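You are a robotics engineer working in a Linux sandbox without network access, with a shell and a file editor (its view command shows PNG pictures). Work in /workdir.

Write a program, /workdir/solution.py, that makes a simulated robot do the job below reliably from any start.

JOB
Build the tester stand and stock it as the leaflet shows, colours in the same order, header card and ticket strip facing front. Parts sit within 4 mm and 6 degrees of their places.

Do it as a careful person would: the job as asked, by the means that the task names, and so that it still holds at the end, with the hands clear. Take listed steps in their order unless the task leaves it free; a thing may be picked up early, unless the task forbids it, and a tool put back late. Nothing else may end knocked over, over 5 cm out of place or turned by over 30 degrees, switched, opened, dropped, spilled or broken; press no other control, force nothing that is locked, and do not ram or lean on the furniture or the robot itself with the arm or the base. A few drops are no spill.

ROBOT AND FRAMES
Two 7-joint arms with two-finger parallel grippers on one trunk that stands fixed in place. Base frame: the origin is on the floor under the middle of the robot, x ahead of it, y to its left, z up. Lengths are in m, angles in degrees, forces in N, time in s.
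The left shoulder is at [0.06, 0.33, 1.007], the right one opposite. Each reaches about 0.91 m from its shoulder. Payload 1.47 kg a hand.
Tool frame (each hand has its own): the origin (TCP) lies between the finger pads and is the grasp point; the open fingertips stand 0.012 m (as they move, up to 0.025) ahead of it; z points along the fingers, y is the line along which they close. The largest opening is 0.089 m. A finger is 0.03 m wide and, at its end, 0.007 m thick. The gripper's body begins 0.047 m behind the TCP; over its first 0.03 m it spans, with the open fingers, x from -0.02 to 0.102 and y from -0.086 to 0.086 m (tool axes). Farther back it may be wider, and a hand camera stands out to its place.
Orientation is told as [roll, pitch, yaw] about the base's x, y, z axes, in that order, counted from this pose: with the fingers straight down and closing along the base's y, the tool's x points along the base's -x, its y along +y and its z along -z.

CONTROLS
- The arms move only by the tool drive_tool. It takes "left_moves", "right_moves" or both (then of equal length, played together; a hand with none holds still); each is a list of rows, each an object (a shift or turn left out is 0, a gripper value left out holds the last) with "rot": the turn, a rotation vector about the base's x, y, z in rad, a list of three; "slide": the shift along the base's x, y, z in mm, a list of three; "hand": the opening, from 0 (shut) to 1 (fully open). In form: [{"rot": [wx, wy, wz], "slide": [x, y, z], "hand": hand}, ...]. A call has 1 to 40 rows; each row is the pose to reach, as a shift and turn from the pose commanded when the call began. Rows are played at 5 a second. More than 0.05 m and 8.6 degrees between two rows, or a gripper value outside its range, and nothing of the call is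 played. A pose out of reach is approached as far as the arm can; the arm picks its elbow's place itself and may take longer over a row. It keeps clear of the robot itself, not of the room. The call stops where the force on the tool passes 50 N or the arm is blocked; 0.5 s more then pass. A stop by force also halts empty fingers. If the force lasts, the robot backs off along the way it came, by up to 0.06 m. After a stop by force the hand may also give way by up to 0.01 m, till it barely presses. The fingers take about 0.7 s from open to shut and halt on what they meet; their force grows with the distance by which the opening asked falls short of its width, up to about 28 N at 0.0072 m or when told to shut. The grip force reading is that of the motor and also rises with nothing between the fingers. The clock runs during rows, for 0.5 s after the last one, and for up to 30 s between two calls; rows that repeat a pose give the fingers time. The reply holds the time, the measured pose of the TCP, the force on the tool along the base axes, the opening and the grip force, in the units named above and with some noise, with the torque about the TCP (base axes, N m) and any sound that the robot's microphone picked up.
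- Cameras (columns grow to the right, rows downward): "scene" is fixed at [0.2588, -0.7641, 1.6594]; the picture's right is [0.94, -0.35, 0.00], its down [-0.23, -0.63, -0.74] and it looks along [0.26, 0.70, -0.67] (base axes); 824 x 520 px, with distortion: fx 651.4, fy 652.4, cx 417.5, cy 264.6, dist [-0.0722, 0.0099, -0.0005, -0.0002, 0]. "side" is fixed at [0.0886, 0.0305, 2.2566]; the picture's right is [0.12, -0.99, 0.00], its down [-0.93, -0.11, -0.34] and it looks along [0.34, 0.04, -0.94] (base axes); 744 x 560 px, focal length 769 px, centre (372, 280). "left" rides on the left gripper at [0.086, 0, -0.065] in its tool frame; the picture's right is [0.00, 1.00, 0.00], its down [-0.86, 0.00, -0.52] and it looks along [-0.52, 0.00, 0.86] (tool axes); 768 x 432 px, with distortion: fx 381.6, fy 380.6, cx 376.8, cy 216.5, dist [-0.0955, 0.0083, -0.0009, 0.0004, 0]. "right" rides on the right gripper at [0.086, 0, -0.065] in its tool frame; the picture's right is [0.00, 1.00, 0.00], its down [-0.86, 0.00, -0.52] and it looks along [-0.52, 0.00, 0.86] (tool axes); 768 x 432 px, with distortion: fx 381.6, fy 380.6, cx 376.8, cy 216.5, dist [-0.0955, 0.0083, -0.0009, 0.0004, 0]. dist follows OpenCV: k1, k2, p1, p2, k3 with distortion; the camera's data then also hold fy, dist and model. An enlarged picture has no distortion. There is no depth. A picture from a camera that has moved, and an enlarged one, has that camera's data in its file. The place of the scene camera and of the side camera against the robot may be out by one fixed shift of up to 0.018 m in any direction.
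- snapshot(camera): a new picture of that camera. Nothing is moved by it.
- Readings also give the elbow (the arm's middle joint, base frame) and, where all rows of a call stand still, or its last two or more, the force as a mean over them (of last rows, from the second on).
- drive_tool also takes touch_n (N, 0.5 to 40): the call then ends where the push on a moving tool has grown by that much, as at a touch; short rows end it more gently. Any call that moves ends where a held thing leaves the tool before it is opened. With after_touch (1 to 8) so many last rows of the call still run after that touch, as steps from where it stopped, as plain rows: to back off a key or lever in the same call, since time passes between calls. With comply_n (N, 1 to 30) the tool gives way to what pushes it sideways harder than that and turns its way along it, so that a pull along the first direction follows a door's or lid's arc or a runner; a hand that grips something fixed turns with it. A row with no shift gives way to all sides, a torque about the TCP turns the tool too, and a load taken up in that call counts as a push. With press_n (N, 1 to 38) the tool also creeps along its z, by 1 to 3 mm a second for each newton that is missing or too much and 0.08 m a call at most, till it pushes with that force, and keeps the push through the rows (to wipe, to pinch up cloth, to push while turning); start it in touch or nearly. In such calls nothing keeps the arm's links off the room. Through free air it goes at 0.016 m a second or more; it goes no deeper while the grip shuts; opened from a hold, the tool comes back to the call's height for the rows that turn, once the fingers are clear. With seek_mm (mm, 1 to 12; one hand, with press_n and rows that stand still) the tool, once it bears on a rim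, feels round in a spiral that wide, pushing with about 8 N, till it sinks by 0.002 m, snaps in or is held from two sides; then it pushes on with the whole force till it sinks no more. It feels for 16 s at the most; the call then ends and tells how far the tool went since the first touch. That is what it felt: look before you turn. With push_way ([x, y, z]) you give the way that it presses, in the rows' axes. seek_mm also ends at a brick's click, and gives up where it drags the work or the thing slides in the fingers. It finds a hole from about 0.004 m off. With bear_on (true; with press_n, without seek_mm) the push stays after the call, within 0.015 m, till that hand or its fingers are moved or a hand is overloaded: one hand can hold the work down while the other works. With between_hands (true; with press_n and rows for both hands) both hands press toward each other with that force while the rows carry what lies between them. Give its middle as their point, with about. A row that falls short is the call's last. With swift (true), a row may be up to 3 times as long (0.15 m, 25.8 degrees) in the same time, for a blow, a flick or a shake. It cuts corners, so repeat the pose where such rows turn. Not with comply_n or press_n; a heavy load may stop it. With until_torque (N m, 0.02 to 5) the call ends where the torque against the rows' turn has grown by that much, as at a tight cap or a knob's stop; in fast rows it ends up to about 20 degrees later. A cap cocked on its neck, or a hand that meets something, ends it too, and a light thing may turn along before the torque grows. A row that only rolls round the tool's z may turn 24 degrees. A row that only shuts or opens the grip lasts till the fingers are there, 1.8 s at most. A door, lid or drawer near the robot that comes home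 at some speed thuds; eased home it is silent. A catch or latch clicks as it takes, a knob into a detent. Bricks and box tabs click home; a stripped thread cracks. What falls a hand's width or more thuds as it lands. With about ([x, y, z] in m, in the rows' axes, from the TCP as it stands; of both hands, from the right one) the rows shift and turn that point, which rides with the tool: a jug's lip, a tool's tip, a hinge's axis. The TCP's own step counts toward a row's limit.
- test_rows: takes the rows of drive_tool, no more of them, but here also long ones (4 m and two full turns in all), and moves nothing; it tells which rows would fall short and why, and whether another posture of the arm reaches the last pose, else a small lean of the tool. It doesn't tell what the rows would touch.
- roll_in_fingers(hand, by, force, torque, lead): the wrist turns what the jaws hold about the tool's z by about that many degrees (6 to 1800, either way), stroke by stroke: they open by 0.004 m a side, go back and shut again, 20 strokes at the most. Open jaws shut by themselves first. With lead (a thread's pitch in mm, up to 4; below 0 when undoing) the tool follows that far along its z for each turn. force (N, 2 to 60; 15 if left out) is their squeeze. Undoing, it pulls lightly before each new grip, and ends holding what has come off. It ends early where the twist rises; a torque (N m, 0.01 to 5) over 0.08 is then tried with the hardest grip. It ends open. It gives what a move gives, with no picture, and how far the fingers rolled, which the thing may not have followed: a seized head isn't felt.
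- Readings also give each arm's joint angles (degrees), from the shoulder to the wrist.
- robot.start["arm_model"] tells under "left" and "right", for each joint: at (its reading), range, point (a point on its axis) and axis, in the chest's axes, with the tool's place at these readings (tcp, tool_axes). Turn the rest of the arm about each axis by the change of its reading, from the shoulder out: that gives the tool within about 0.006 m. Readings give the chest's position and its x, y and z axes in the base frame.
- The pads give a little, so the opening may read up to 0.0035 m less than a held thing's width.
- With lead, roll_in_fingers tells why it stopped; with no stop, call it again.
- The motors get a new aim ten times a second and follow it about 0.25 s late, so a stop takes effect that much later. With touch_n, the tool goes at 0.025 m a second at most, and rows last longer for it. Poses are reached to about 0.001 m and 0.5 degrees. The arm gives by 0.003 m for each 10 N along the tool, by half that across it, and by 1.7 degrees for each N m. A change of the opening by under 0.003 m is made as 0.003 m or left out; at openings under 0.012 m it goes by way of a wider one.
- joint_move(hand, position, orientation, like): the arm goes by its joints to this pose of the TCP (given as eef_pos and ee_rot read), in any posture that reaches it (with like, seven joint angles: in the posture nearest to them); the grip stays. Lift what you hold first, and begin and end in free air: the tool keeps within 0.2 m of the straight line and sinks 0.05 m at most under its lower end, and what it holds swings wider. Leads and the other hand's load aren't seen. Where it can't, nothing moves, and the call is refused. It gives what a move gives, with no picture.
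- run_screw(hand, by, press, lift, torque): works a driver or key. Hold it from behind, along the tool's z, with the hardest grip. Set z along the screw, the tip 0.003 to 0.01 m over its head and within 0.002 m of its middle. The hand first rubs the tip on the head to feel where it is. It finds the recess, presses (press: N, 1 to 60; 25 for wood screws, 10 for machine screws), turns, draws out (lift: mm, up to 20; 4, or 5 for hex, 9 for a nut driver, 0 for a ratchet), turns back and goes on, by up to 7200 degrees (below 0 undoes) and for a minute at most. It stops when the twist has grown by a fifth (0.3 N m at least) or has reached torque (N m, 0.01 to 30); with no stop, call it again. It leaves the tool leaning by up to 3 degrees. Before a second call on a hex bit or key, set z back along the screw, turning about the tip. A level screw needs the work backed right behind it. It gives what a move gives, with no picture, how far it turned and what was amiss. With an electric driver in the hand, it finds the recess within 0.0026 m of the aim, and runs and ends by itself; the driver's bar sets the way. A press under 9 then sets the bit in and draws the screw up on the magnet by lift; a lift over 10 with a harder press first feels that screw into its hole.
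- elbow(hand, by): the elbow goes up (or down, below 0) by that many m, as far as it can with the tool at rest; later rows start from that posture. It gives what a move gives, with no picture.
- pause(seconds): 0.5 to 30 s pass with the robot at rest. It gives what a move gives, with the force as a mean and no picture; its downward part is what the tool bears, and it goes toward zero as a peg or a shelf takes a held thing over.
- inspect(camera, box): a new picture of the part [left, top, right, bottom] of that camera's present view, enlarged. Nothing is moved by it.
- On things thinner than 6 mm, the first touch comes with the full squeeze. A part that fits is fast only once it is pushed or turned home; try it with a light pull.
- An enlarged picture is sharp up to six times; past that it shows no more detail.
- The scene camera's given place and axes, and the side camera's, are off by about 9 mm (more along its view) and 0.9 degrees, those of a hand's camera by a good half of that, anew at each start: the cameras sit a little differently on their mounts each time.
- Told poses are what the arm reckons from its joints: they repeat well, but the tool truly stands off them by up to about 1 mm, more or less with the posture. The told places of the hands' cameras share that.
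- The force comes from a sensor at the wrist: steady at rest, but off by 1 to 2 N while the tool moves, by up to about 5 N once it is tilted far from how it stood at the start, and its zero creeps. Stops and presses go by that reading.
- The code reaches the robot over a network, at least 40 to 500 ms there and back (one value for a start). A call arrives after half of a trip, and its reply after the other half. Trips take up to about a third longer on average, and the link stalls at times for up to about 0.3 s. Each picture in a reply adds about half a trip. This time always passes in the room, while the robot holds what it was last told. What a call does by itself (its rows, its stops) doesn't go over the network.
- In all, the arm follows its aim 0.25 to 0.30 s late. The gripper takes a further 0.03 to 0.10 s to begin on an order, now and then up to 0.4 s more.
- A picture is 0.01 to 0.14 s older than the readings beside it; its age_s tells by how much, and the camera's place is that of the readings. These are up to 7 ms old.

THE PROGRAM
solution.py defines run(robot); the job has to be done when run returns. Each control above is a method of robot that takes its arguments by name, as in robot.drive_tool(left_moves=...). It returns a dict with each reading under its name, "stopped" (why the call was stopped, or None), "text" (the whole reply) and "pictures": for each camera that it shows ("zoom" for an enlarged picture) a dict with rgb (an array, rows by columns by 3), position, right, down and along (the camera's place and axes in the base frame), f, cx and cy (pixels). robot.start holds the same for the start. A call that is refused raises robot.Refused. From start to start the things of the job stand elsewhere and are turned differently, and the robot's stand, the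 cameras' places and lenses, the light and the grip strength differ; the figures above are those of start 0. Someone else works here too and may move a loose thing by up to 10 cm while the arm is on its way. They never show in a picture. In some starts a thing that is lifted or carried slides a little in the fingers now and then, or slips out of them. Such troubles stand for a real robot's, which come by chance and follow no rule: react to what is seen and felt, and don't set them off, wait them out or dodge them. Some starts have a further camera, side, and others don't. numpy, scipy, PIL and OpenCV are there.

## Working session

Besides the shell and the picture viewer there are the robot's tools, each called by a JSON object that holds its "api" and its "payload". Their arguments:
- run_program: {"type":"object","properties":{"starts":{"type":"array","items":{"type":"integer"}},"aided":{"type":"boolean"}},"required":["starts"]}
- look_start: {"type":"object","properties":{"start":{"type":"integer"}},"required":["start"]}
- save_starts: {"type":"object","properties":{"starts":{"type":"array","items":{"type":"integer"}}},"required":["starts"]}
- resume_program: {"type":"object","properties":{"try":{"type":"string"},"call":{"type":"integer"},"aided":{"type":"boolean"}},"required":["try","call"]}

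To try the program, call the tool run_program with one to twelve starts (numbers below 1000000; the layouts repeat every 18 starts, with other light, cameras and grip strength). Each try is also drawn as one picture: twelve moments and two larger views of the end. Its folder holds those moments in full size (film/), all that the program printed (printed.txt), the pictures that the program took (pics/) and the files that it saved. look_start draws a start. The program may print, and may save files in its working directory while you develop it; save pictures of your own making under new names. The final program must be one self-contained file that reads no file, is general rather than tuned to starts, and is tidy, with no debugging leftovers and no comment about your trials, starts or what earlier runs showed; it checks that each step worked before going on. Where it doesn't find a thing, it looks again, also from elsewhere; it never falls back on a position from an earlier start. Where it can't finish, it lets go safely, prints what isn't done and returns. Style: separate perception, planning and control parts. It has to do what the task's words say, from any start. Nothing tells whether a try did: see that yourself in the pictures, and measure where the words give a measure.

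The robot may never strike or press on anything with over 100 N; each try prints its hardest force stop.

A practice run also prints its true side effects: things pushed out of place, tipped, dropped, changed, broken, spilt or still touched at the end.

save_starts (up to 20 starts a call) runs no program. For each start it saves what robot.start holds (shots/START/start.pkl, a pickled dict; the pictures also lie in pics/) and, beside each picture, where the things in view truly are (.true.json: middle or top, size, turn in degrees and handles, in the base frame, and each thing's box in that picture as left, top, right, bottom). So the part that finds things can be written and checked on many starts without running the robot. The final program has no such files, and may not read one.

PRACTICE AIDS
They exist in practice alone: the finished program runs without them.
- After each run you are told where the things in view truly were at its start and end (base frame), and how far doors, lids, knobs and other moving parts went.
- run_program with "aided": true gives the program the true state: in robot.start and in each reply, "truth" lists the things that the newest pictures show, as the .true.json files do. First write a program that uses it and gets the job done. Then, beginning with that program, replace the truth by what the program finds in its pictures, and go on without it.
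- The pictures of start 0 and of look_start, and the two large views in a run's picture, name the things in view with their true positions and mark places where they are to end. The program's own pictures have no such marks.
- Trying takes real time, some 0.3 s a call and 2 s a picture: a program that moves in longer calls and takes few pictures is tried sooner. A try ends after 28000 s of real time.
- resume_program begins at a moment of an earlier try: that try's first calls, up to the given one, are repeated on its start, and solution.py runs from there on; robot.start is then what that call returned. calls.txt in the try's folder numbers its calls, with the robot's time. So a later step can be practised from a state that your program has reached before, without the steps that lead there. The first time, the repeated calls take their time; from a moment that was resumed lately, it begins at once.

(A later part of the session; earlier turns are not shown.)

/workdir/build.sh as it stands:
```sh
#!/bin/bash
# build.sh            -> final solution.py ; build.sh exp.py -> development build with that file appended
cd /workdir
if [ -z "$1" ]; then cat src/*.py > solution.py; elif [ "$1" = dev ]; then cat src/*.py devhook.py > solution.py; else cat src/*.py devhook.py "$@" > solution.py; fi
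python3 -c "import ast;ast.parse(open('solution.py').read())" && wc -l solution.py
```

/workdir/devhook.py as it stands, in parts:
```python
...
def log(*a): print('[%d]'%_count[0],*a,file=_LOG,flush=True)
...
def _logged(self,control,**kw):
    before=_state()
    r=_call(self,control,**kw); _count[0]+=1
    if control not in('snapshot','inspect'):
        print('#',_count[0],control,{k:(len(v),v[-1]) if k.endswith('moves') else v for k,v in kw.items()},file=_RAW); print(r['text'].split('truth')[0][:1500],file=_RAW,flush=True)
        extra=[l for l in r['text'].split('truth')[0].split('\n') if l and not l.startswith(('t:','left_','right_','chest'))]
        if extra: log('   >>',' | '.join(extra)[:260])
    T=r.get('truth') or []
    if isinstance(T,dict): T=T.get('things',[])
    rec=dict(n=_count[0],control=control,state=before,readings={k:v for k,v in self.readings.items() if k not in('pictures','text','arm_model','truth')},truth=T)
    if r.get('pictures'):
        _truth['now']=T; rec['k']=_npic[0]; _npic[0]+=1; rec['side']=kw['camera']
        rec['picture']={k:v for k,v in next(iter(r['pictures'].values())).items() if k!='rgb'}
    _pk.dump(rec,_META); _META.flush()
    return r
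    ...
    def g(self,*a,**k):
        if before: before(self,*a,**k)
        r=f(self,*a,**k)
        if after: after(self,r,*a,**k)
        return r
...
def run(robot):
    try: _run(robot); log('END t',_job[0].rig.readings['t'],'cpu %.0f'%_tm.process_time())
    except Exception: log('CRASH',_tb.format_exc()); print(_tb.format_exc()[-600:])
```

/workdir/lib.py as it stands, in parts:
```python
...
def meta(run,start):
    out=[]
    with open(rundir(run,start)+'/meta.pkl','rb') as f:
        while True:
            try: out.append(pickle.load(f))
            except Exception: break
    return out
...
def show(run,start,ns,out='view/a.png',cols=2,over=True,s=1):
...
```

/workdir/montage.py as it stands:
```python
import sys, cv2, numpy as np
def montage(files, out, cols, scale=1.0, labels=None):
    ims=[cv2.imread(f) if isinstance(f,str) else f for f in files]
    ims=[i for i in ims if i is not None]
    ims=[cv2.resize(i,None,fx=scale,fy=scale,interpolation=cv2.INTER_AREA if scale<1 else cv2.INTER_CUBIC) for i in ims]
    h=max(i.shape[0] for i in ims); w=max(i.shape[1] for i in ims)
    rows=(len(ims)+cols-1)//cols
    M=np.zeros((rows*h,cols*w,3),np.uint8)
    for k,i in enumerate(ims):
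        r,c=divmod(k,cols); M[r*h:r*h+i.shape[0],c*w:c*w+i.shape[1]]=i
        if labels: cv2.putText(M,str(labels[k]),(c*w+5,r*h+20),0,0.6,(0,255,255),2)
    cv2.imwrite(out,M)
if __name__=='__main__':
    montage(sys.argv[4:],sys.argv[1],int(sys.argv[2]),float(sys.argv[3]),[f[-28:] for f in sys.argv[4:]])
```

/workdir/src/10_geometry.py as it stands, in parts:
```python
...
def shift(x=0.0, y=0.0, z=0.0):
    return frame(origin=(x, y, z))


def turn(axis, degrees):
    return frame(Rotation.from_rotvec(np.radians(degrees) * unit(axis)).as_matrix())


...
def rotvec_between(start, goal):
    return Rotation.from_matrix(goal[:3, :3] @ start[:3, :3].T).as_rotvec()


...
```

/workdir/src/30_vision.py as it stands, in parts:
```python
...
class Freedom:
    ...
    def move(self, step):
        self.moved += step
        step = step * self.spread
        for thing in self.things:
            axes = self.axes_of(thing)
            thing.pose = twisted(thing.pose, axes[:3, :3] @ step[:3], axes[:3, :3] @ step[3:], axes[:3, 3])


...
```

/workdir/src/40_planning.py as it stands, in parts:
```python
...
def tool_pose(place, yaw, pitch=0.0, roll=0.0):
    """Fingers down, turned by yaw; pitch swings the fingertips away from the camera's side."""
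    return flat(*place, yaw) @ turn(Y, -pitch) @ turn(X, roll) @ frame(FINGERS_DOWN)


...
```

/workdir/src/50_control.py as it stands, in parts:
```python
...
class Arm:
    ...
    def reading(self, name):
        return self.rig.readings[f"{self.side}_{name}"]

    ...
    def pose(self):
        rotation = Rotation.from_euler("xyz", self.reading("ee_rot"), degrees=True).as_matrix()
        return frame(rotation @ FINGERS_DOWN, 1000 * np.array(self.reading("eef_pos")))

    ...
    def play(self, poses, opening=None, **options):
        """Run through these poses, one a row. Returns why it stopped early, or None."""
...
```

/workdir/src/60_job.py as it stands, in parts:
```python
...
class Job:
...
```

```bash
cd /workdir && sed -i "s/; print(_tb.format_exc()\[-600:\])//" devhook.py && for s in 0 1 10; do grep -v -e '^  ' -e Traceback runs/014_start$s/log.txt | cut -c1-260; echo; done
```

```text
[1]    >> right joints allow a turn about the tool's z of: [220.0, -220.0]
[2]    >> right joints allow a turn about the tool's z of: [230.0, -210.0]
[4]    >> left joints allow a turn about the tool's z of: [200.0, -240.0]
[5]    >> left joints allow a turn about the tool's z of: [210.0, -230.0]
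[7]    >> left joints allow a turn about the tool's z of: [220.0, -190.0]
[9]    >> left joints allow a turn about the tool's z of: [310.0, -70.0]
[11]    >> left joints allow a turn about the tool's z of: [140.0, -230.0]
[12]    >> left joints allow a turn about the tool's z of: [130.0, -250.0]
[14]    >> left joints allow a turn about the tool's z of: [60.0, -320.0]
[16]    >> left joints allow a turn about the tool's z of: [210.0, -180.0]
[17]    >> right joints allow a turn about the tool's z of: [190.0, -220.0]
[19]    >> right joints allow a turn about the tool's z of: [40.0, -320.0]
[21]    >> right joints allow a turn about the tool's z of: [210.0, -160.0]
[22]    >> right joints allow a turn about the tool's z of: [220.0, -150.0]
[24]    >> right joints allow a turn about the tool's z of: [300.0, -70.0]
[26]    >> right joints allow a turn about the tool's z of: [230.0, -210.0]
[26] calibrated ['[ 4.25 -0.1   6.25] [-0.12  0.14 -0.13]', '[-6.59  6.39  1.31] [ 0.02  0.26 -0.67]'] table 740.34
[27]    >> right joints allow a turn about the tool's z of: [320.0, -50.0]
[29]    >> right joints allow a turn about the tool's z of: [230.0, -210.0]
[29] survey []
[30]    >> left joints allow a turn about the tool's z of: [210.0, -170.0]
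[31]   refit plinth True [-0.46 -1.04  0.26] [-0.28  0.27 -0.04] T[-1.1  0.2  0.6] tilt 0
[32]    >> left joints allow a turn about the tool's z of: [210.0, -170.0]
[33]    >> left joints allow a turn about the tool's z of: [210.0, -170.0]
[34]    >> left joints allow a turn about the tool's z of: [210.0, -170.0] | stopped in row 10 (left hand): the force on the tool changed by as much as was asked; the commanded pose now lies on the row's line, as far along as the tool got
[34]   touch left short by [ 0.38 -0.15  5.76] [0.0, 0.6, 0.7]
[34] calibrated ['[3.74 0.13 5.65] [-0.09  0.22 -0.13]', '[-5.76  7.    1.59] [ 0.12  0.15 -0.75]'] table 740.78
[35]    >> left joints allow a turn about the tool's z of: [210.0, -170.0]
[36]    >> left joints allow a turn about the tool's z of: [210.0, -170.0]
[36]   grip left 0.0 -> 30.4 27.8
[37]    >> left joints allow a turn about the tool's z of: [160.0, -230.0]
[38]    >> left joints allow a turn about the tool's z of: [110.0, -280.0]
[39]    >> left joints allow a turn about the tool's z of: [110.0, -280.0]
[39]   grip left 44.4 -> 44.0 0.0
[40]    >> left joints allow a turn about the tool's z of: [110.0, -270.0]
[41] PICK riser [550.  445.4 744.6] t 108.9
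[42]    >> left joints allow a turn about the tool's z of: [210.0, -180.0]
[43]    >> right joints allow a turn about the tool's z of: [110.0, -270.0]
[44]    >> left joints allow a turn about the tool's z of: [240.0, -140.0]
[45]   refit riser True [ 2.85  0.71 -0.24] [ 0.15  0.53 -0.12] T[-0.2 -0.6  0.8] tilt 0
[46]    >> left joints allow a turn about the tool's z of: [240.0, -140.0]
[47]    >> left joints allow a turn about the tool's z of: [240.0, -140.0]
[48]    >> left joints allow a turn about the tool's z of: [240.0, -140.0]
[49]    >> left joints allow a turn about the tool's z of: [240.0, -140.0]
[49]   grip left 0.0 -> 34.0 27.9
[50]    >> left joints allow a turn about the tool's z of: [240.0, -140.0]
[50] SEAT riser left w34.0 hand [ 0.32  0.09 40.59] [   0.   -179.97   -0.31]
[51]    >> left joints allow a turn about the tool's z of: [300.0, -90.0]
[53]   gauge riser off [-2.19 -1.66 24.34] [-0.   -0.78  0.16] share 0.88/0.95 dhand [-1.71 -0.93  0.71] [-0.11 -0.71  0.06] dstand [0.59 0.27 0.  ] [ 0.    0.   -0.05] T[-0.5  1.4  0.6] tilt 1 w34.0
[54]    >> left joints allow a turn about the tool's z of: [300.0, -90.0]
[55]    >> left joints allow a turn about the tool's z of: [300.0, -90.0]
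[56]    >> left joints allow a turn about the tool's z of: [300.0, -90.0]
[57]    >> left joints allow a turn about the tool's z of: [300.0, -90.0]
[57]   trimmed [-0.62  0.19 -0.03] [ 0.32 -0.09 -0.34]
[59]   gauge riser off [-0.62 -0.56  7.83] [-0.58  0.6  -0.28] share 0.91/0.98 dhand [-0.06 -0.18 -0.66] [-0.68  0.28  0.04] dstand [ 0.12 -0.15  0.  ] [ 0.    0.   -0.02] T[-0.3  1.3  0.1] tilt 1 w34.0
[60]    >> left joints allow a turn about the tool's z of: [300.0, -90.0]
[61]    >> left joints allow a turn about the tool's z of: [300.0, -90.0]
[61]   trimmed [-0.16  0.69  0.1 ] [-0.2  -0.12 -0.29]
[63]   gauge riser off [-0.78 -0.51  8.57] [-0.23 -0.06 -0.39] share 0.95/0.98 dhand [-0.22 -0.42 -0.01] [-0.35  0.14 -0.09] dstand [0.02 0.04 0.  ] [0.   0.   0.02] T[-1.3  0.6  0.8] tilt 1 w34.0
[64]    >> left joints allow a turn about the tool's z of: [300.0, -90.0]
[65]    >> left joints allow a turn about the tool's z of: [300.0, -90.0]
[65]   trimmed [ 0.32  0.31 -0.43] [-0.07  0.23  0.21]
[67]   gauge riser off [-0.41  0.37  8.06] [-0.78 -0.05  0.14] share 0.90/0.97 dhand [-0.21  0.1  -0.01] [-0.55  0.01 -0.07] dstand [-0.06 -0.12  0.  ] [0. 0. 0.] T[-1.4  1.4  0.3] tilt 1 w34.0
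[68]    >> left joints allow a turn about the tool's z of: [300.0, -90.0]
[69]    >> left joints allow a turn about the tool's z of: [300.0, -90.0]
[69]   trimmed [ 0.21 -0.43 -0.24] [-0.04 -0.52  0.03]
[71]   gauge riser off [0.44 0.34 8.15] [ 0.4  -0.07  0.09] share 0.91/0.97 dhand [ 0.23 -0.11 -0.11] [-0.12 -0.02  0.06] dstand [0.27 0.13 0.  ] [0. 0. 0.] T[-0.6  1.2  0.4] tilt 3 w34.0
[72]    >> left joints allow a turn about the tool's z of: [300.0, -90.0] | stopped in row 5 (left hand): the force on the tool changed by as much as was asked; the commanded pose now lies on the row's line, as far along as the tool got
[72]   touch left short by [ 0.57 -0.08  5.45] [0.3, 0.5, 0.4]
[74]   gauge riser off [0.87 0.63 5.39] [ 0.05 -0.41 -0.32] share 0.90/0.97 dhand [ 0.49  0.11 -0.35] [ 0.15 -0.23  0.1 ] dstand [-0.15 -0.02  0.  ] [0.   0.   0.01] T[-1.2  1.1 -0.3] tilt 2 w34.0
[74] !! TROUBLE the riser did not go in
<run_path>.Trouble: the riser did not go in


[1]    >> right joints allow a turn about the tool's z of: [240.0, -200.0]
[2]    >> right joints allow a turn about the tool's z of: [230.0, -210.0]
[4]    >> left joints allow a turn about the tool's z of: [200.0, -240.0]
[5]    >> left joints allow a turn about the tool's z of: [210.0, -230.0]
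[7]    >> left joints allow a turn about the tool's z of: [220.0, -190.0]
[9]    >> left joints allow a turn about the tool's z of: [320.0, -50.0]
[11]    >> left joints allow a turn about the tool's z of: [160.0, -220.0]
[12]    >> left joints allow a turn about the tool's z of: [140.0, -230.0]
[14]    >> left joints allow a turn about the tool's z of: [70.0, -310.0]
[16]    >> left joints allow a turn about the tool's z of: [210.0, -180.0]
[17]    >> right joints allow a turn about the tool's z of: [130.0, -230.0]
[19]    >> right joints allow a turn about the tool's z of: [60.0, -320.0]
[21]    >> right joints allow a turn about the tool's z of: [220.0, -150.0]
[22]    >> right joints allow a turn about the tool's z of: [230.0, -140.0]
[24]    >> right joints allow a turn about the tool's z of: [310.0, -60.0]
[26]    >> right joints allow a turn about the tool's z of: [230.0, -210.0]
[26] calibrated ['[ -3.16  -0.27 -13.63] [0.48 0.16 0.16]', '[0.02 6.89 5.13] [-0.21  0.09 -0.12]'] table 741.05
[27]    >> right joints allow a turn about the tool's z of: [300.0, -60.0]
[29]    >> right joints allow a turn about the tool's z of: [230.0, -210.0]
[29] survey []
[30]    >> left joints allow a turn about the tool's z of: [300.0, -70.0]
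[31]   refit plinth True [ 0.36 -0.49 -0.48] [ 0.16 -0.   -0.16] T[ 0.2 -0.4  0.6] tilt 0
[32]    >> left joints allow a turn about the tool's z of: [300.0, -70.0]
[33]    >> left joints allow a turn about the tool's z of: [300.0, -70.0]
[34]    >> left joints allow a turn about the tool's z of: [300.0, -70.0] | stopped in row 12 (left hand): the force on the tool changed by as much as was asked; the commanded pose now lies on the row's line, as far along as the tool got
[34]   touch left short by [-0.1  -0.3   4.75] [-0.5, 0.2, 0.6]
[34] calibrated ['[ -3.22  -2.16 -12.44] [0.24 0.15 0.18]', '[1.03 6.06 6.28] [-0.29 -0.06 -0.21]'] table 739.67
[35]    >> left joints allow a turn about the tool's z of: [300.0, -70.0]
[36]    >> left joints allow a turn about the tool's z of: [300.0, -70.0]
[36]   grip left 0.0 -> 30.4 28.5
[37]    >> left joints allow a turn about the tool's z of: [300.0, -90.0]
[38]    >> left joints allow a turn about the tool's z of: [300.0, -90.0]
[38]   grip left 44.4 -> 44.0 0.0
[39]    >> left joints allow a turn about the tool's z of: [300.0, -90.0]
[40] PICK riser [540.  352.4 743.4] t 103.8
[41]    >> left joints allow a turn about the tool's z of: [220.0, -180.0]
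[42]    >> right joints allow a turn about the tool's z of: [80.0, -360.0]
[43]    >> left joints allow a turn about the tool's z of: [310.0, -70.0]
[44]   refit riser True [ 0.76 -0.03 -0.11] [ 0.03  0.19 -0.11] T[ 0.2 -0.4 -0.2] tilt 0
[45]    >> left joints allow a turn about the tool's z of: [310.0, -70.0]
[46]    >> left joints allow a turn about the tool's z of: [310.0, -80.0]
[47]    >> left joints allow a turn about the tool's z of: [310.0, -80.0]
[48]    >> left joints allow a turn about the tool's z of: [310.0, -80.0]
[48]   grip left 0.0 -> 34.0 28.1
[49]    >> left joints allow a turn about the tool's z of: [310.0, -80.0]
[49] SEAT riser left w34.0 hand [-0.56 -0.72 40.96] [   0.24 -179.92    0.16]
[50]    >> left joints allow a turn about the tool's z of: [350.0, -30.0]
[52]   gauge riser off [-0.84  2.35 23.6 ] [ 2.14 -0.23  0.31] share 0.95/0.89 dhand [-0.05  2.13  0.22] [ 2.13 -0.01  0.07] dstand [ 0.65 -0.16  0.  ] [0.   0.   0.01] T[ 0.5 -0.2 -0.2] tilt 1 w34.0
[53]    >> left joints allow a turn about the tool's z of: [350.0, -40.0]
[54]    >> left joints allow a turn about the tool's z of: [350.0, -40.0]
[55]    >> left joints allow a turn about the tool's z of: [350.0, -40.0]
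[56]    >> left joints allow a turn about the tool's z of: [350.0, -40.0]
[56]   trimmed [0.81 0.8  0.08] [-0.14 -0.04 -0.29]
[58]   gauge riser off [-0.88  1.45  8.4 ] [ 1.34  0.   -0.22] share 0.92/0.89 dhand [-0.04  0.93 -0.18] [1.3  0.14 0.03] dstand [0.14 0.32 0.  ] [ 0.    0.   -0.04] T[ 1.2 -0.4 -1.4] tilt 1 w34.0
[59]    >> left joints allow a turn about the tool's z of: [350.0, -40.0]
[60]    >> left joints allow a turn about the tool's z of: [350.0, -40.0]
[60]   trimmed [ 0.09 -0.21  0.2 ] [-0.1   0.16 -0.12]
[62]   gauge riser off [0.48 0.42 8.41] [ 0.61 -0.05 -0.21] share 0.91/0.88 dhand [ 0.11  0.55 -0.28] [ 0.77  0.04 -0.08] dstand [-0.08  0.1   0.  ] [0.   0.   0.01] T[ 1.5 -0.7 -1.4] tilt 3 w34.0
[63]    >> left joints allow a turn about the tool's z of: [350.0, -40.0]
[64]    >> left joints allow a turn about the tool's z of: [350.0, -40.0]
[64]   trimmed [ 0.19 -0.04 -0.39] [-0.36  0.08  0.28]
[66]   gauge riser off [0.18 0.47 8.24] [ 0.36 -0.36  0.29] share 0.88/0.88 dhand [0.02 0.37 0.12] [ 0.45 -0.    0.01] dstand [0.13 0.03 0.  ] [0. 0. 0.] T[ 1.6 -0.4 -1.6] tilt 4 w34.0
[67]    >> left joints allow a turn about the tool's z of: [350.0, -40.0]
[68]    >> left joints allow a turn about the tool's z of: [350.0, -40.0]
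[68]   trimmed [ 0.11  0.18 -0.07] [-0.26  0.14  0.28]
[70]   gauge riser off [0.03 0.35 8.5 ] [ 0.2  -0.19  0.29] share 0.87/0.88 dhand [-0.16  0.4   0.07] [0.34 0.07 0.  ] dstand [-0.18  0.06  0.  ] [ 0.    0.   -0.01] T[ 1.6 -0.2 -1.3] tilt 4 w34.0
[71]    >> left joints allow a turn about the tool's z of: [350.0, -40.0] | stopped in row 7 (left hand): the force on the tool changed by as much as was asked; the commanded pose now lies on the row's line, as far along as the tool got
[71]   touch left short by [0.3 0.  3.7] [0.0, 0.4, 0.4]
[73]   gauge riser off [-0.17 -0.59  3.75] [-1.03 -0.03 -0.22] share 0.86/0.88 dhand [-0.81 -0.59 -0.25] [-0.73 -0.14  0.02] dstand [-0.71  0.09  0.  ] [0.   0.   0.03] T[ 1.1  0.7 -1.1] tilt 5 w34.0
[73] !! TROUBLE the riser did not go in
<run_path>.Trouble: the riser did not go in


[1]    >> right joints allow a turn about the tool's z of: [240.0, -200.0]
[2]    >> right joints allow a turn about the tool's z of: [230.0, -210.0]
[4]    >> left joints allow a turn about the tool's z of: [200.0, -240.0]
[5]    >> left joints allow a turn about the tool's z of: [210.0, -230.0]
[7]    >> left joints allow a turn about the tool's z of: [220.0, -190.0]
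[9]    >> left joints allow a turn about the tool's z of: [320.0, -40.0]
[11]    >> left joints allow a turn about the tool's z of: [160.0, -210.0]
[12]    >> left joints allow a turn about the tool's z of: [140.0, -220.0]
[14]    >> left joints allow a turn about the tool's z of: [70.0, -300.0]
[16]    >> left joints allow a turn about the tool's z of: [220.0, -180.0]
[17]    >> right joints allow a turn about the tool's z of: [130.0, -230.0]
[19]    >> right joints allow a turn about the tool's z of: [70.0, -300.0]
[21]    >> right joints allow a turn about the tool's z of: [230.0, -140.0]
[22]    >> right joints allow a turn about the tool's z of: [240.0, -130.0]
[24]    >> right joints allow a turn about the tool's z of: [320.0, -50.0]
[26]    >> right joints allow a turn about the tool's z of: [230.0, -210.0]
[26] calibrated ['[ 2.48 -4.06  1.41] [0.06 0.35 0.14]', '[-4.97  8.11 -3.26] [ 0.04  0.27 -0.14]'] table 739.83
[27]    >> right joints allow a turn about the tool's z of: [320.0, -50.0]
[29]    >> right joints allow a turn about the tool's z of: [230.0, -210.0]
[29] survey []
[30]    >> left joints allow a turn about the tool's z of: [190.0, -170.0]
[31]   refit plinth True [ 0.18 -0.24  0.17] [ 0.06 -0.53 -0.03] T[-0.1 -0.9  0. ] tilt 0
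[32]    >> left joints allow a turn about the tool's z of: [200.0, -190.0]
[33]    >> left joints allow a turn about the tool's z of: [200.0, -190.0]
[34]    >> left joints allow a turn about the tool's z of: [200.0, -190.0] | stopped in row 9 (left hand): the force on the tool changed by as much as was asked; the commanded pose now lies on the row's line, as far along as the tool got
[34]   touch left short by [0.57 0.3  6.49] [0.1, 0.3, 1.0]
[34] calibrated ['[ 2.44 -3.56  0.5 ] [0.13 0.36 0.17]', '[-5.32  9.38 -4.08] [ 0.17  0.31 -0.09]'] table 740.60
[35]    >> left joints allow a turn about the tool's z of: [200.0, -190.0]
[36]    >> left joints allow a turn about the tool's z of: [200.0, -190.0]
[36]   grip left 0.0 -> 30.4 20.6
[37]    >> left joints allow a turn about the tool's z of: [160.0, -260.0]
[38]    >> left joints allow a turn about the tool's z of: [160.0, -260.0]
[38]   grip left 44.4 -> 44.0 0.0
[39]    >> left joints allow a turn about the tool's z of: [160.0, -220.0]
[40] PICK riser [597.  248.9 744.7] t 109.9
[41]    >> left joints allow a turn about the tool's z of: [210.0, -180.0]
[42]    >> right joints allow a turn about the tool's z of: [100.0, -350.0]
[43]    >> left joints allow a turn about the tool's z of: [310.0, -70.0]
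[44]   refit riser True [ 0.69  0.23 -0.33] [-0.15  0.33 -0.07] T[-0.1 -0.8  0.9] tilt 0
[45]    >> left joints allow a turn about the tool's z of: [310.0, -70.0]
[46]    >> left joints allow a turn about the tool's z of: [310.0, -110.0]
[47]    >> left joints allow a turn about the tool's z of: [310.0, -110.0]
[48]    >> left joints allow a turn about the tool's z of: [310.0, -110.0]
[48]   grip left 0.0 -> 34.0 21.6
[49]    >> left joints allow a turn about the tool's z of: [310.0, -70.0]
[49] SEAT riser left w34.0 hand [ 0.35  0.17 40.15] [  -0.52 -179.87    0.26]
[50]    >> left joints allow a turn about the tool's z of: [350.0, -30.0]
[52]   gauge riser off [-1.43 -0.1  23.66] [ 1.96 -0.19 -0.23] share 0.94/0.88 dhand [-2.1   0.96 -0.2 ] [ 1.7  -0.12 -0.21] dstand [-0.37  0.73  0.  ] [0. 0. 0.] T[ 0.2  0.8 -0.3] tilt 1 w34.0
[53]    >> left joints allow a turn about the tool's z of: [350.0, -40.0]
[54]    >> left joints allow a turn about the tool's z of: [350.0, -80.0]
[55]    >> left joints allow a turn about the tool's z of: [350.0, -80.0]
[56]    >> left joints allow a turn about the tool's z of: [350.0, -80.0]
[56]   trimmed [-0.12  0.24  0.55] [ 0.12 -0.26 -0.23]
[58]   gauge riser off [-0.29 -0.04  8.82] [ 0.64  0.18 -0.23] share 0.91/0.82 dhand [-0.27  0.12 -0.24] [ 0.38  0.07 -0.03] dstand [-0.32  0.24  0.  ] [ 0.    0.   -0.02] T[ 0.9  1.8 -0.1] tilt 2 w34.0
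[59]    >> left joints allow a turn about the tool's z of: [350.0, -40.0]
[60]    >> left joints allow a turn about the tool's z of: [350.0, -40.0]
[60]   trimmed [ 0.79 -0.55 -0.69] [-0.52  0.35  0.37]
[62]   gauge riser off [0.59 0.76 7.91] [ 0.11 -0.38  0.26] share 0.88/0.80 dhand [-0.12  0.27  0.12] [ 0.47  0.13 -0.1 ] dstand [0.21 0.03 0.  ] [0.   0.   0.01] T[0.9 1.9 0. ] tilt 3 w34.0
[63]    >> left joints allow a turn about the tool's z of: [350.0, -40.0]
[64]    >> left joints allow a turn about the tool's z of: [350.0, -40.0]
[64]   trimmed [ 0.79 -0.41 -0.07] [ 0.12 -0.11  0.16]
[66]   gauge riser off [0.22 0.97 8.47] [0.5  0.1  0.25] share 0.89/0.81 dhand [-0.29  0.12  0.03] [ 0.38 -0.02  0.09] dstand [-0.17  0.01  0.  ] [ 0.    0.   -0.01] T[ 1.   1.3 -0.4] tilt 3 w34.0
[67]    >> left joints allow a turn about the tool's z of: [350.0, -40.0]
[68]    >> left joints allow a turn about the tool's z of: [350.0, -40.0]
[68]   trimmed [-0.06  1.02  0.17] [ 0.1   0.01 -0.15]
[70]   gauge riser off [-0.74 -0.23  8.25] [-0.14  0.11 -0.2 ] share 0.90/0.80 dhand [ 0.47 -0.27 -0.42] [-0.13  0.02 -0.06] dstand [ 0.11 -0.08  0.  ] [ 0.  0. -0.] T[0.9 1.2 0.3] tilt 4 w34.0
[71]    >> left joints allow a turn about the tool's z of: [350.0, -80.0] | stopped in row 5 (left hand): the force on the tool changed by as much as was asked; the commanded pose now lies on the row's line, as far along as the tool got
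[71]   touch left short by [ 0.15 -0.15  4.64] [-0.2, 0.7, 1.0]
[73]   gauge riser off [0.84 0.   5.44] [-0.32 -0.44  0.04] share 0.90/0.78 dhand [0.49 0.18 0.51] [-0.28 -0.16 -0.17] dstand [0.01 0.29 0.  ] [ 0.    0.   -0.01] T[0.5 0.7 0.5] tilt 4 w34.0
[73] !! TROUBLE the riser did not go in
<run_path>.Trouble: the riser did not go in
```

```bash
cd /workdir && python3 - <<'E'
p='/workdir/devhook.py'; s=open(p).read()
s=s.replace("not l.startswith(('t:','left_','right_','chest'))","not l.startswith(('t:','left_','right_','chest','left joints','right joints','stopped in row')) or l.startswith('stopped in row') and 'as much as was asked' not in l")
open(p,'w').write(s)
E
python3 -c "
from lib import *
show(14,1,[51,52,69,70],s=1)
for r in meta(14,1)[52:72]:
    if 'k' not in r: print(r['n'],r['readings']['left_joint angles'],r['readings']['left_eef_pos'],r['readings']['left_ee_rot'])
"; grep -A14 '^# 55 ' runs/014_start1/raw.txt | cut -c1-250
```

```text
53 [-26.3, 31.5, 65.9, 126.3, -38.0, 48.5, 154.7] [0.4235, 0.0493, 0.809] [-2.1, 0.3, -89.7]
54 [-25.6, 32.2, 64.6, 126.9, -38.9, 47.0, 155.1] [0.4221, 0.0495, 0.8007] [-2.2, -0.2, -89.7]
55 [-25.3, 32.6, 64.4, 126.3, -38.4, 47.7, 155.1] [0.4231, 0.0491, 0.8008] [-2.7, -0.1, -89.2]
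56 [-25.7, 32.1, 64.6, 126.8, -38.8, 47.0, 154.8] [0.4238, 0.0502, 0.801] [-2.2, -0.2, -89.8]
59 [-25.0, 32.8, 64.2, 125.9, -38.1, 48.2, 154.8] [0.4232, 0.0488, 0.8006] [-3.1, 0.1, -89.2]
60 [-25.4, 33.2, 64.5, 125.6, -37.6, 48.6, 153.7] [0.4234, 0.0491, 0.8013] [-3.7, -0.3, -89.7]
63 [-25.4, 33.4, 64.6, 125.3, -37.2, 49.2, 153.4] [0.4228, 0.0495, 0.8015] [-4.2, -0.1, -89.7]
64 [-25.7, 33.6, 64.6, 125.4, -37.0, 48.7, 153.5] [0.4236, 0.0495, 0.801] [-4.4, -0.6, -89.2]
67 [-25.1, 33.8, 64.3, 124.6, -36.9, 49.9, 153.0] [0.4237, 0.0495, 0.8017] [-4.7, 0.0, -89.7]
68 [-25.5, 33.8, 64.5, 124.9, -36.6, 49.4, 153.1] [0.4235, 0.0496, 0.8012] [-4.9, -0.5, -89.2]
71 [-24.6, 34.6, 63.5, 124.5, -36.9, 49.6, 152.7] [0.4236, 0.0495, 0.7967] [-5.4, -0.2, -89.7]
# 55 drive_tool {'left_moves': (2, {'slide': [0.8880708300551419, -0.10377776356170187, 0.22164656825441398], 'rot': [0.0024500537888399025, 0.0007037556712679575, 0.0033590311870367144]})}
t: 131.2
left_eef_pos: [0.4231, 0.0491, 0.8008]
left_ee_rot: [-2.7, -0.1, -89.2]
left_wrist_force: [-0.1, -0.2, -1.4]
left_torque: [0.02, -0.01, 0.0]
left_width: 0.034
left_gripper_force: 27.8
left_joint angles: [-25.3, 32.6, 64.4, 126.3, -38.4, 47.7, 155.1]
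left_elbow: [0.2402, 0.363, 1.242]
right_eef_pos: [0.3001, -0.1627, 0.9767]
right_ee_rot: [0.0, -31.8, 59.9]
right_wrist_force: [-0.2, -0.2, -0.3]
right_torque: [0.05, -0.03, -0.01]
right_width: 0.0887
```

View /workdir/view/a.png

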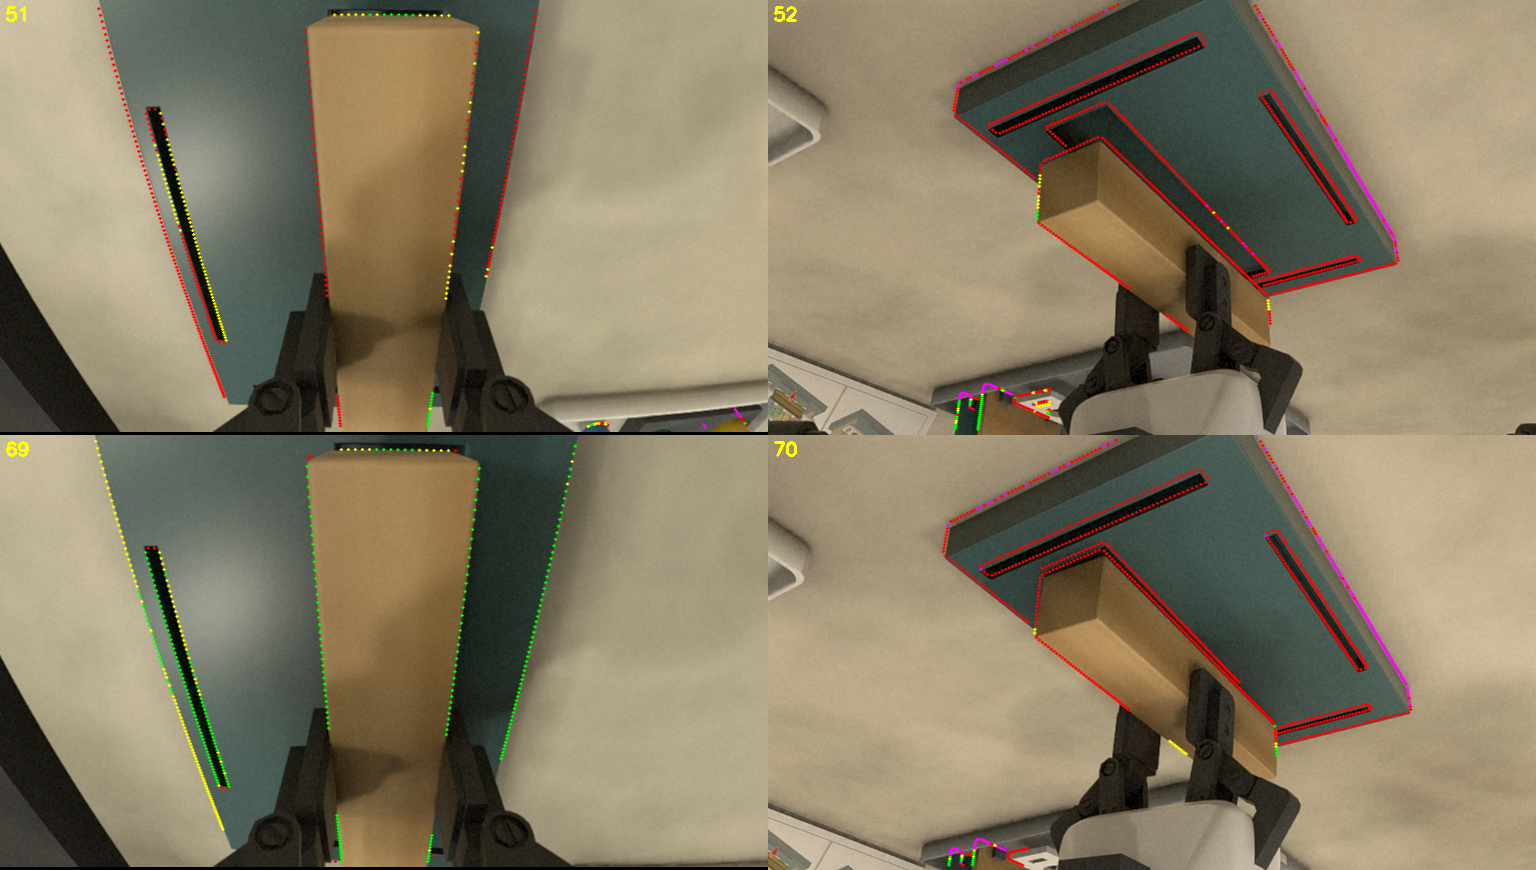

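```bash
cd /workdir && cat > exp.py <<'E'
def run(robot):
    j=Job(robot); a=j.rig.left
    P=tool_pose((430,50,900),-90)
    a.move(tool_pose((430,150,1000),-90),P)
    def go(tag,g,rows=1,**k):
        a.play([g]*rows,**k); log(tag,'cmd',(g[:3,3]-P[:3,3]).round(2),np.degrees(rotvec_between(P,g)).round(2),'err',(a.pose[:3,3]-g[:3,3]).round(2),np.degrees(rotvec_between(g,a.pose)).round(2),a.reading('joint angles'))
    for k in range(3): go('hold',P)
    go('hold10',P,10)
    for k in list(range(1,7))+list(range(5,-1,-1)): go('x',shift(0.2*k)@P)
    for k in list(range(1,5))+list(range(3,-1,-1)): go('yaw',P@turn(Z,-0.1*k))
    for k in range(3): go('up',shift(z=5)@P); go('down',P)
    for k in range(1,7): go('desc',shift(z=-2*k)@P)
    for k in range(7,11): go('desc t',shift(z=-2*k)@P,touch_n=5)
    for k in range(3): go('up 8',shift(z=5)@P,8); go('down 8',P,8)
    for k in range(3): go('side',shift(y=10)@P); go('back',P)
E
./build.sh exp.py
```

```text
1628 solution.py
```

{"api": "run_program", "payload": {"starts": [1], "aided": true}}

```text
start 1: the program ran to its end; ended at 61 s after 54 calls; force stops 0; side effects: none; picture: runs/015_start1/film.png
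truly, at the start (base frame, m): stand plinth middle [0.61, 0.063, 0.749], turned -76.0 degrees; stand side middle [0.732, 0.418, 0.8], turned -90.0 degrees; stand side middle [0.732, 0.286, 0.8], turned -90.0 degrees; riser block middle [0.54, 0.352, 0.76], turned -90.0 degrees; small-hole shelf middle [0.606, 0.352, 0.763], turned -90.0 degrees; large-hole shelf middle [0.678, 0.352, 0.763], turned -90.0 degrees; header card middle [0.769, 0.352, 0.784], turned -90.0 degrees; ticket strip middle [0.57, -0.219, 0.76], turned -89.0 degrees; red tester bottle middle [0.573, -0.306, 0.787], turned -89.0 degrees; red lip balm middle [0.627, -0.17, 0.78], turned -89.0 degrees; yellow tester bottle middle [0.689, -0.121, 0.789], turned -89.0 degrees; yellow lip balm middle [0.562, -0.383, 0.774], turned 73.0 degrees; green tester bottle middle [0.691, -0.313, 0.789], turned -89.0 degrees; green lip balm middle [0.627, -0.122, 0.78], turned -89.0 degrees; blue tester bottle middle [0.689, -0.169, 0.789], turned -89.0 degrees; blue lip balm middle [0.577, -0.115, 0.778], turned -22.0 degrees
truly, at the end (base frame, m): stand plinth middle [0.61, 0.063, 0.749], turned -76.0 degrees; stand side middle [0.732, 0.418, 0.8], turned -90.0 degrees; stand side middle [0.732, 0.286, 0.8], turned -90.0 degrees; riser block middle [0.54, 0.352, 0.76], turned -90.0 degrees; small-hole shelf middle [0.606, 0.352, 0.763], turned -90.0 degrees; large-hole shelf middle [0.678, 0.352, 0.763], turned -90.0 degrees; header card middle [0.769, 0.352, 0.784], turned -90.0 degrees; ticket strip middle [0.57, -0.219, 0.76], turned -89.0 degrees; red tester bottle middle [0.573, -0.306, 0.787], turned -89.0 degrees; red lip balm middle [0.627, -0.17, 0.78], turned -89.0 degrees; yellow tester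 bottle middle [0.689, -0.121, 0.789], turned -89.0 degrees; yellow lip balm middle [0.562, -0.383, 0.774], turned 73.0 degrees; green tester bottle middle [0.691, -0.313, 0.789], turned -89.0 degrees; green lip balm middle [0.627, -0.122, 0.78], turned -89.0 degrees; blue tester bottle middle [0.689, -0.169, 0.789], turned -89.0 degrees; blue lip balm middle [0.577, -0.115, 0.778], turned -22.0 degrees
```

```bash
cd /workdir && cat runs/015_start1/log.txt | sed 's/  */ /g'
```

```text
[3] hold cmd [0. 0. 0.] [0. 0. 0.] err [-0.1 -0.7 0. ] [ 0.1 -0. -0.1] [16.3, 3.9, 21.2, 124.3, -1.8, 52.2, 128.5]
[4] hold cmd [0. 0. 0.] [0. 0. 0.] err [-0.1 -0.6 0. ] [ 0.1 -0. -0.1] [16.3, 3.9, 21.2, 124.3, -1.8, 52.2, 128.5]
[5] hold cmd [0. 0. 0.] [0. 0. 0.] err [-0.1 -0.6 0. ] [ 0.1 -0. -0.1] [16.3, 3.9, 21.2, 124.3, -1.8, 52.2, 128.5]
[6] hold10 cmd [0. 0. 0.] [0. 0. 0.] err [-0.1 -0.6 0. ] [ 0.1 -0. -0.1] [16.3, 3.9, 21.2, 124.3, -1.8, 52.2, 128.5]
[7] x cmd [0.2 0. 0. ] [0. 0. 0.] err [-0.3 -0.6 0. ] [ 0.1 -0. -0.1] [16.3, 3.9, 21.2, 124.3, -1.8, 52.2, 128.5]
[8] x cmd [0.4 0. 0. ] [0. 0. 0.] err [-0.5 -0.6 0. ] [ 0.1 -0. -0.1] [16.3, 3.9, 21.2, 124.3, -1.8, 52.2, 128.5]
[9] x cmd [0.6 0. 0. ] [0. 0. 0.] err [-0.4 0.4 -0.3] [ 0.1 -0. -0.1] [16.2, 3.8, 21.1, 124.4, -1.8, 52.2, 128.3]
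[10] x cmd [0.8 0. 0. ] [0. 0. 0.] err [ 0.3 -0.2 -0.1] [ 0.1 -0. -0.1] [16.2, 4.0, 21.1, 124.2, -1.9, 52.2, 128.3]
[11] x cmd [1. 0. 0.] [0. 0. 0.] err [ 0.1 -0.1 -0.1] [ 0.1 -0. -0.1] [16.2, 4.0, 21.1, 124.2, -1.9, 52.2, 128.3]
[12] x cmd [1.2 0. 0. ] [0. 0. 0.] err [-0.1 -0.1 -0.1] [ 0.1 -0. -0.1] [16.2, 4.0, 21.1, 124.2, -1.9, 52.2, 128.3]
[13] x cmd [1. 0. 0.] [0. 0. 0.] err [ 0.1 -0.1 -0.1] [ 0.1 -0. -0.1] [16.2, 4.0, 21.1, 124.2, -1.9, 52.2, 128.3]
[14] x cmd [0.8 0. 0. ] [0. 0. 0.] err [ 0.3 -0.1 -0.1] [ 0.1 -0. -0.1] [16.2, 4.0, 21.1, 124.2, -1.9, 52.2, 128.3]
[15] x cmd [0.6 0. 0. ] [0. 0. 0.] err [ 0.5 -0.1 -0.1] [ 0.1 -0. -0.1] [16.2, 4.0, 21.1, 124.2, -1.9, 52.2, 128.3]
[16] x cmd [0.4 0. 0. ] [0. 0. 0.] err [-0.3 0.1 -0.1] [ 0.1 -0. -0.1] [16.2, 3.8, 21.1, 124.4, -1.8, 52.2, 128.3]
[17] x cmd [0.2 0. 0. ] [0. 0. 0.] err [-0.1 0.2 -0.1] [ 0.1 -0. -0.1] [16.2, 3.8, 21.1, 124.4, -1.8, 52.2, 128.3]
[18] x cmd [0. 0. 0.] [0. 0. 0.] err [ 0.1 0.2 -0.1] [ 0.1 -0. -0.1] [16.2, 3.8, 21.1, 124.4, -1.8, 52.2, 128.3]
[19] yaw cmd [0. 0. 0.] [0. 0. 0.1] err [ 0.1 0.2 -0.1] [ 0.1 0. -0.2] [16.2, 3.8, 21.1, 124.4, -1.8, 52.2, 128.3]
[20] yaw cmd [0. 0. 0.] [0. 0. 0.2] err [ 0.1 0.2 -0.1] [ 0.1 0. -0.3] [16.2, 3.8, 21.1, 124.4, -1.8, 52.2, 128.3]
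[21] yaw cmd [0. 0. 0.] [0. 0. 0.3] err [-0.1 -0.8 -0.2] [ 0.1 0. -0. ] [16.3, 3.9, 21.2, 124.3, -1.9, 52.2, 129.0]
[22] yaw cmd [0. 0. 0.] [0. 0. 0.4] err [ 0. -0.7 -0.2] [ 0.1 0. -0. ] [16.3, 3.9, 21.2, 124.3, -1.8, 52.2, 129.0]
[23] yaw cmd [0. 0. 0.] [0. 0. 0.3] err [ 0. -0.7 -0.2] [0.1 0. 0.1] [16.3, 3.9, 21.2, 124.3, -1.8, 52.2, 129.0]
[24] yaw cmd [0. 0. 0.] [0. 0. 0.2] err [ 0. -0.7 -0.2] [0.1 0. 0.2] [16.3, 3.9, 21.2, 124.3, -1.8, 52.2, 129.0]
[25] yaw cmd [0. 0. 0.] [0. 0. 0.1] err [ 0. -0.7 -0.2] [ 0.1 0. -0.2] [16.3, 3.9, 21.2, 124.3, -1.8, 52.2, 128.5]
[26] yaw cmd [0. 0. 0.] [0. 0. 0.] err [ 0. -0.7 -0.2] [ 0.1 -0. -0.1] [16.3, 3.9, 21.2, 124.3, -1.8, 52.2, 128.5]
[27] up cmd [0. 0. 5.] [0. 0. 0.] err [-0.3 -0.2 0.2] [ 0.1 -0. -0.1] [16.3, 3.4, 21.2, 124.0, -1.6, 53.0, 128.3]
[28] down cmd [0. 0. 0.] [0. 0. 0.] err [ 0.2 -0.7 0.5] [ 0.1 -0. -0.1] [16.3, 3.8, 21.2, 124.3, -1.8, 52.2, 128.4]
[29] up cmd [0. 0. 5.] [0. 0. 0.] err [-0.4 -0.4 0.3] [ 0.1 -0. -0.1] [16.3, 3.3, 21.2, 124.0, -1.6, 53.0, 128.3]
[30] down cmd [0. 0. 0.] [0. 0. 0.] err [-0.2 -0.6 -0.2] [ 0.1 -0. -0.1] [16.3, 3.9, 21.1, 124.3, -1.8, 52.2, 128.4]
[31] up cmd [0. 0. 5.] [0. 0. 0.] err [-0.5 -0.5 0.2] [ 0.1 -0. -0.1] [16.3, 3.3, 21.2, 124.0, -1.6, 53.0, 128.3]
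[32] down cmd [0. 0. 0.] [0. 0. 0.] err [-0.1 -0.4 -0.4] [ 0.1 -0. -0.1] [16.4, 3.9, 21.1, 124.3, -1.8, 52.2, 128.4]
[33] desc cmd [ 0. 0. -2.] [0. 0. 0.] err [-0.1 -0.5 0. ] [ 0.1 -0. -0.1] [16.4, 4.0, 21.1, 124.5, -1.9, 51.9, 128.5]
[34] desc cmd [ 0. 0. -4.] [0. 0. 0.] err [-0.4 -0.7 -0.2] [ 0.1 0.1 -0.1] [16.4, 4.2, 21.1, 124.6, -2.0, 51.6, 128.6]
[35] desc cmd [ 0. 0. -6.] [0. 0. 0.] err [-0.3 -0.5 -0.2] [ 0.1 0.1 -0.1] [16.4, 4.4, 21.1, 124.8, -2.1, 51.2, 128.6]
[36] desc cmd [ 0. 0. -8.] [0. 0. 0.] err [-0.5 -0.4 -0.4] [ 0.1 -0. -0.1] [16.4, 4.6, 21.1, 125.0, -2.2, 50.9, 128.7]
[37] desc cmd [ 0. 0. -10.] [0. 0. 0.] err [-0.4 -0.5 -0.4] [ 0.1 -0. -0.1] [16.5, 4.8, 21.1, 125.1, -2.3, 50.5, 128.8]
[38] desc cmd [ 0. 0. -12.] [0. 0. 0.] err [-0.3 -0.8 0.2] [ 0.1 -0. -0.1] [16.5, 4.9, 21.1, 125.2, -2.4, 50.3, 128.9]
[39] desc t cmd [ 0. 0. -14.] [0. 0. 0.] err [-0.1 0.3 -0.7] [ 0.1 0.1 -0.1] [16.4, 5.1, 21.0, 125.5, -2.5, 49.9, 128.8]
[40] desc t cmd [ 0. 0. -16.] [0. 0. 0.] err [-0.1 -0.4 -0.1] [ 0.1 -0. -0.1] [16.5, 5.3, 21.0, 125.5, -2.6, 49.7, 129.0]
[41] desc t cmd [ 0. 0. -18.] [0. 0. 0.] err [-0.2 -0.2 -0.4] [ 0.1 0.1 -0.1] [16.5, 5.6, 21.0, 125.7, -2.7, 49.3, 129.0]
[42] desc t cmd [ 0. 0. -20.] [0. 0. 0.] err [ 0. -0.3 -0.4] [ 0.1 -0. -0.1] [16.5, 5.8, 21.0, 125.8, -2.8, 48.9, 129.1]
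[43] up 8 cmd [0. 0. 5.] [0. 0. 0.] err [ 0.2 -0.4 0. ] [ 0.1 -0. -0.1] [16.4, 3.4, 21.0, 123.9, -1.6, 53.0, 128.2]
[44] down 8 cmd [0. 0. 0.] [0. 0. 0.] err [-0.5 -0.2 0. ] [ 0.1 -0. -0.1] [16.5, 3.7, 21.0, 124.4, -1.8, 52.2, 128.4]
[45] up 8 cmd [0. 0. 5.] [0. 0. 0.] err [ 0. -0.3 0.3] [ 0.1 -0. -0.1] [16.4, 3.4, 21.0, 123.9, -1.6, 53.0, 128.2]
[46] down 8 cmd [0. 0. 0.] [0. 0. 0.] err [-0.7 -0.3 0. ] [ 0.1 -0. -0.1] [16.5, 3.7, 21.0, 124.4, -1.8, 52.2, 128.4]
[47] up 8 cmd [0. 0. 5.] [0. 0. 0.] err [ 0.1 -0.2 0. ] [ 0.1 -0. -0.1] [16.4, 3.4, 21.0, 123.9, -1.6, 53.0, 128.2]
[48] down 8 cmd [0. 0. 0.] [0. 0. 0.] err [-0.4 -0.3 -0.2] [ 0.1 -0. -0.1] [16.5, 3.7, 21.0, 124.4, -1.8, 52.2, 128.4]
[49] side cmd [ 0. 10. 0.] [0. 0. 0.] err [-0.3 0.4 -0.2] [ 0.1 -0. -0.1] [15.8, 2.6, 20.5, 125.8, -1.2, 51.9, 126.9]
[50] back cmd [0. 0. 0.] [0. 0. 0.] err [-0.7 -0.4 0. ] [ 0.1 0.1 -0.1] [16.5, 3.8, 21.0, 124.4, -1.8, 52.2, 128.4]
[51] side cmd [ 0. 10. 0.] [0. 0. 0.] err [-0.4 0.1 -0.2] [ 0.1 -0. -0.1] [15.9, 2.6, 20.5, 125.8, -1.2, 51.9, 127.0]
[52] back cmd [0. 0. 0.] [0. 0. 0.] err [-0.1 -0.3 0.1] [ 0.1 -0. -0.1] [16.5, 3.8, 20.9, 124.3, -1.8, 52.2, 128.4]
[53] side cmd [ 0. 10. 0.] [0. 0. 0.] err [ 0.1 0.3 -0.3] [ 0.1 -0. -0.1] [15.9, 2.7, 20.4, 125.7, -1.2, 51.9, 126.9]
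[54] back cmd [0. 0. 0.] [0. 0. 0.] err [-0.3 -0.4 -0.2] [ 0.1 0.1 -0.1] [16.6, 3.8, 20.9, 124.3, -1.8, 52.2, 128.4]
```

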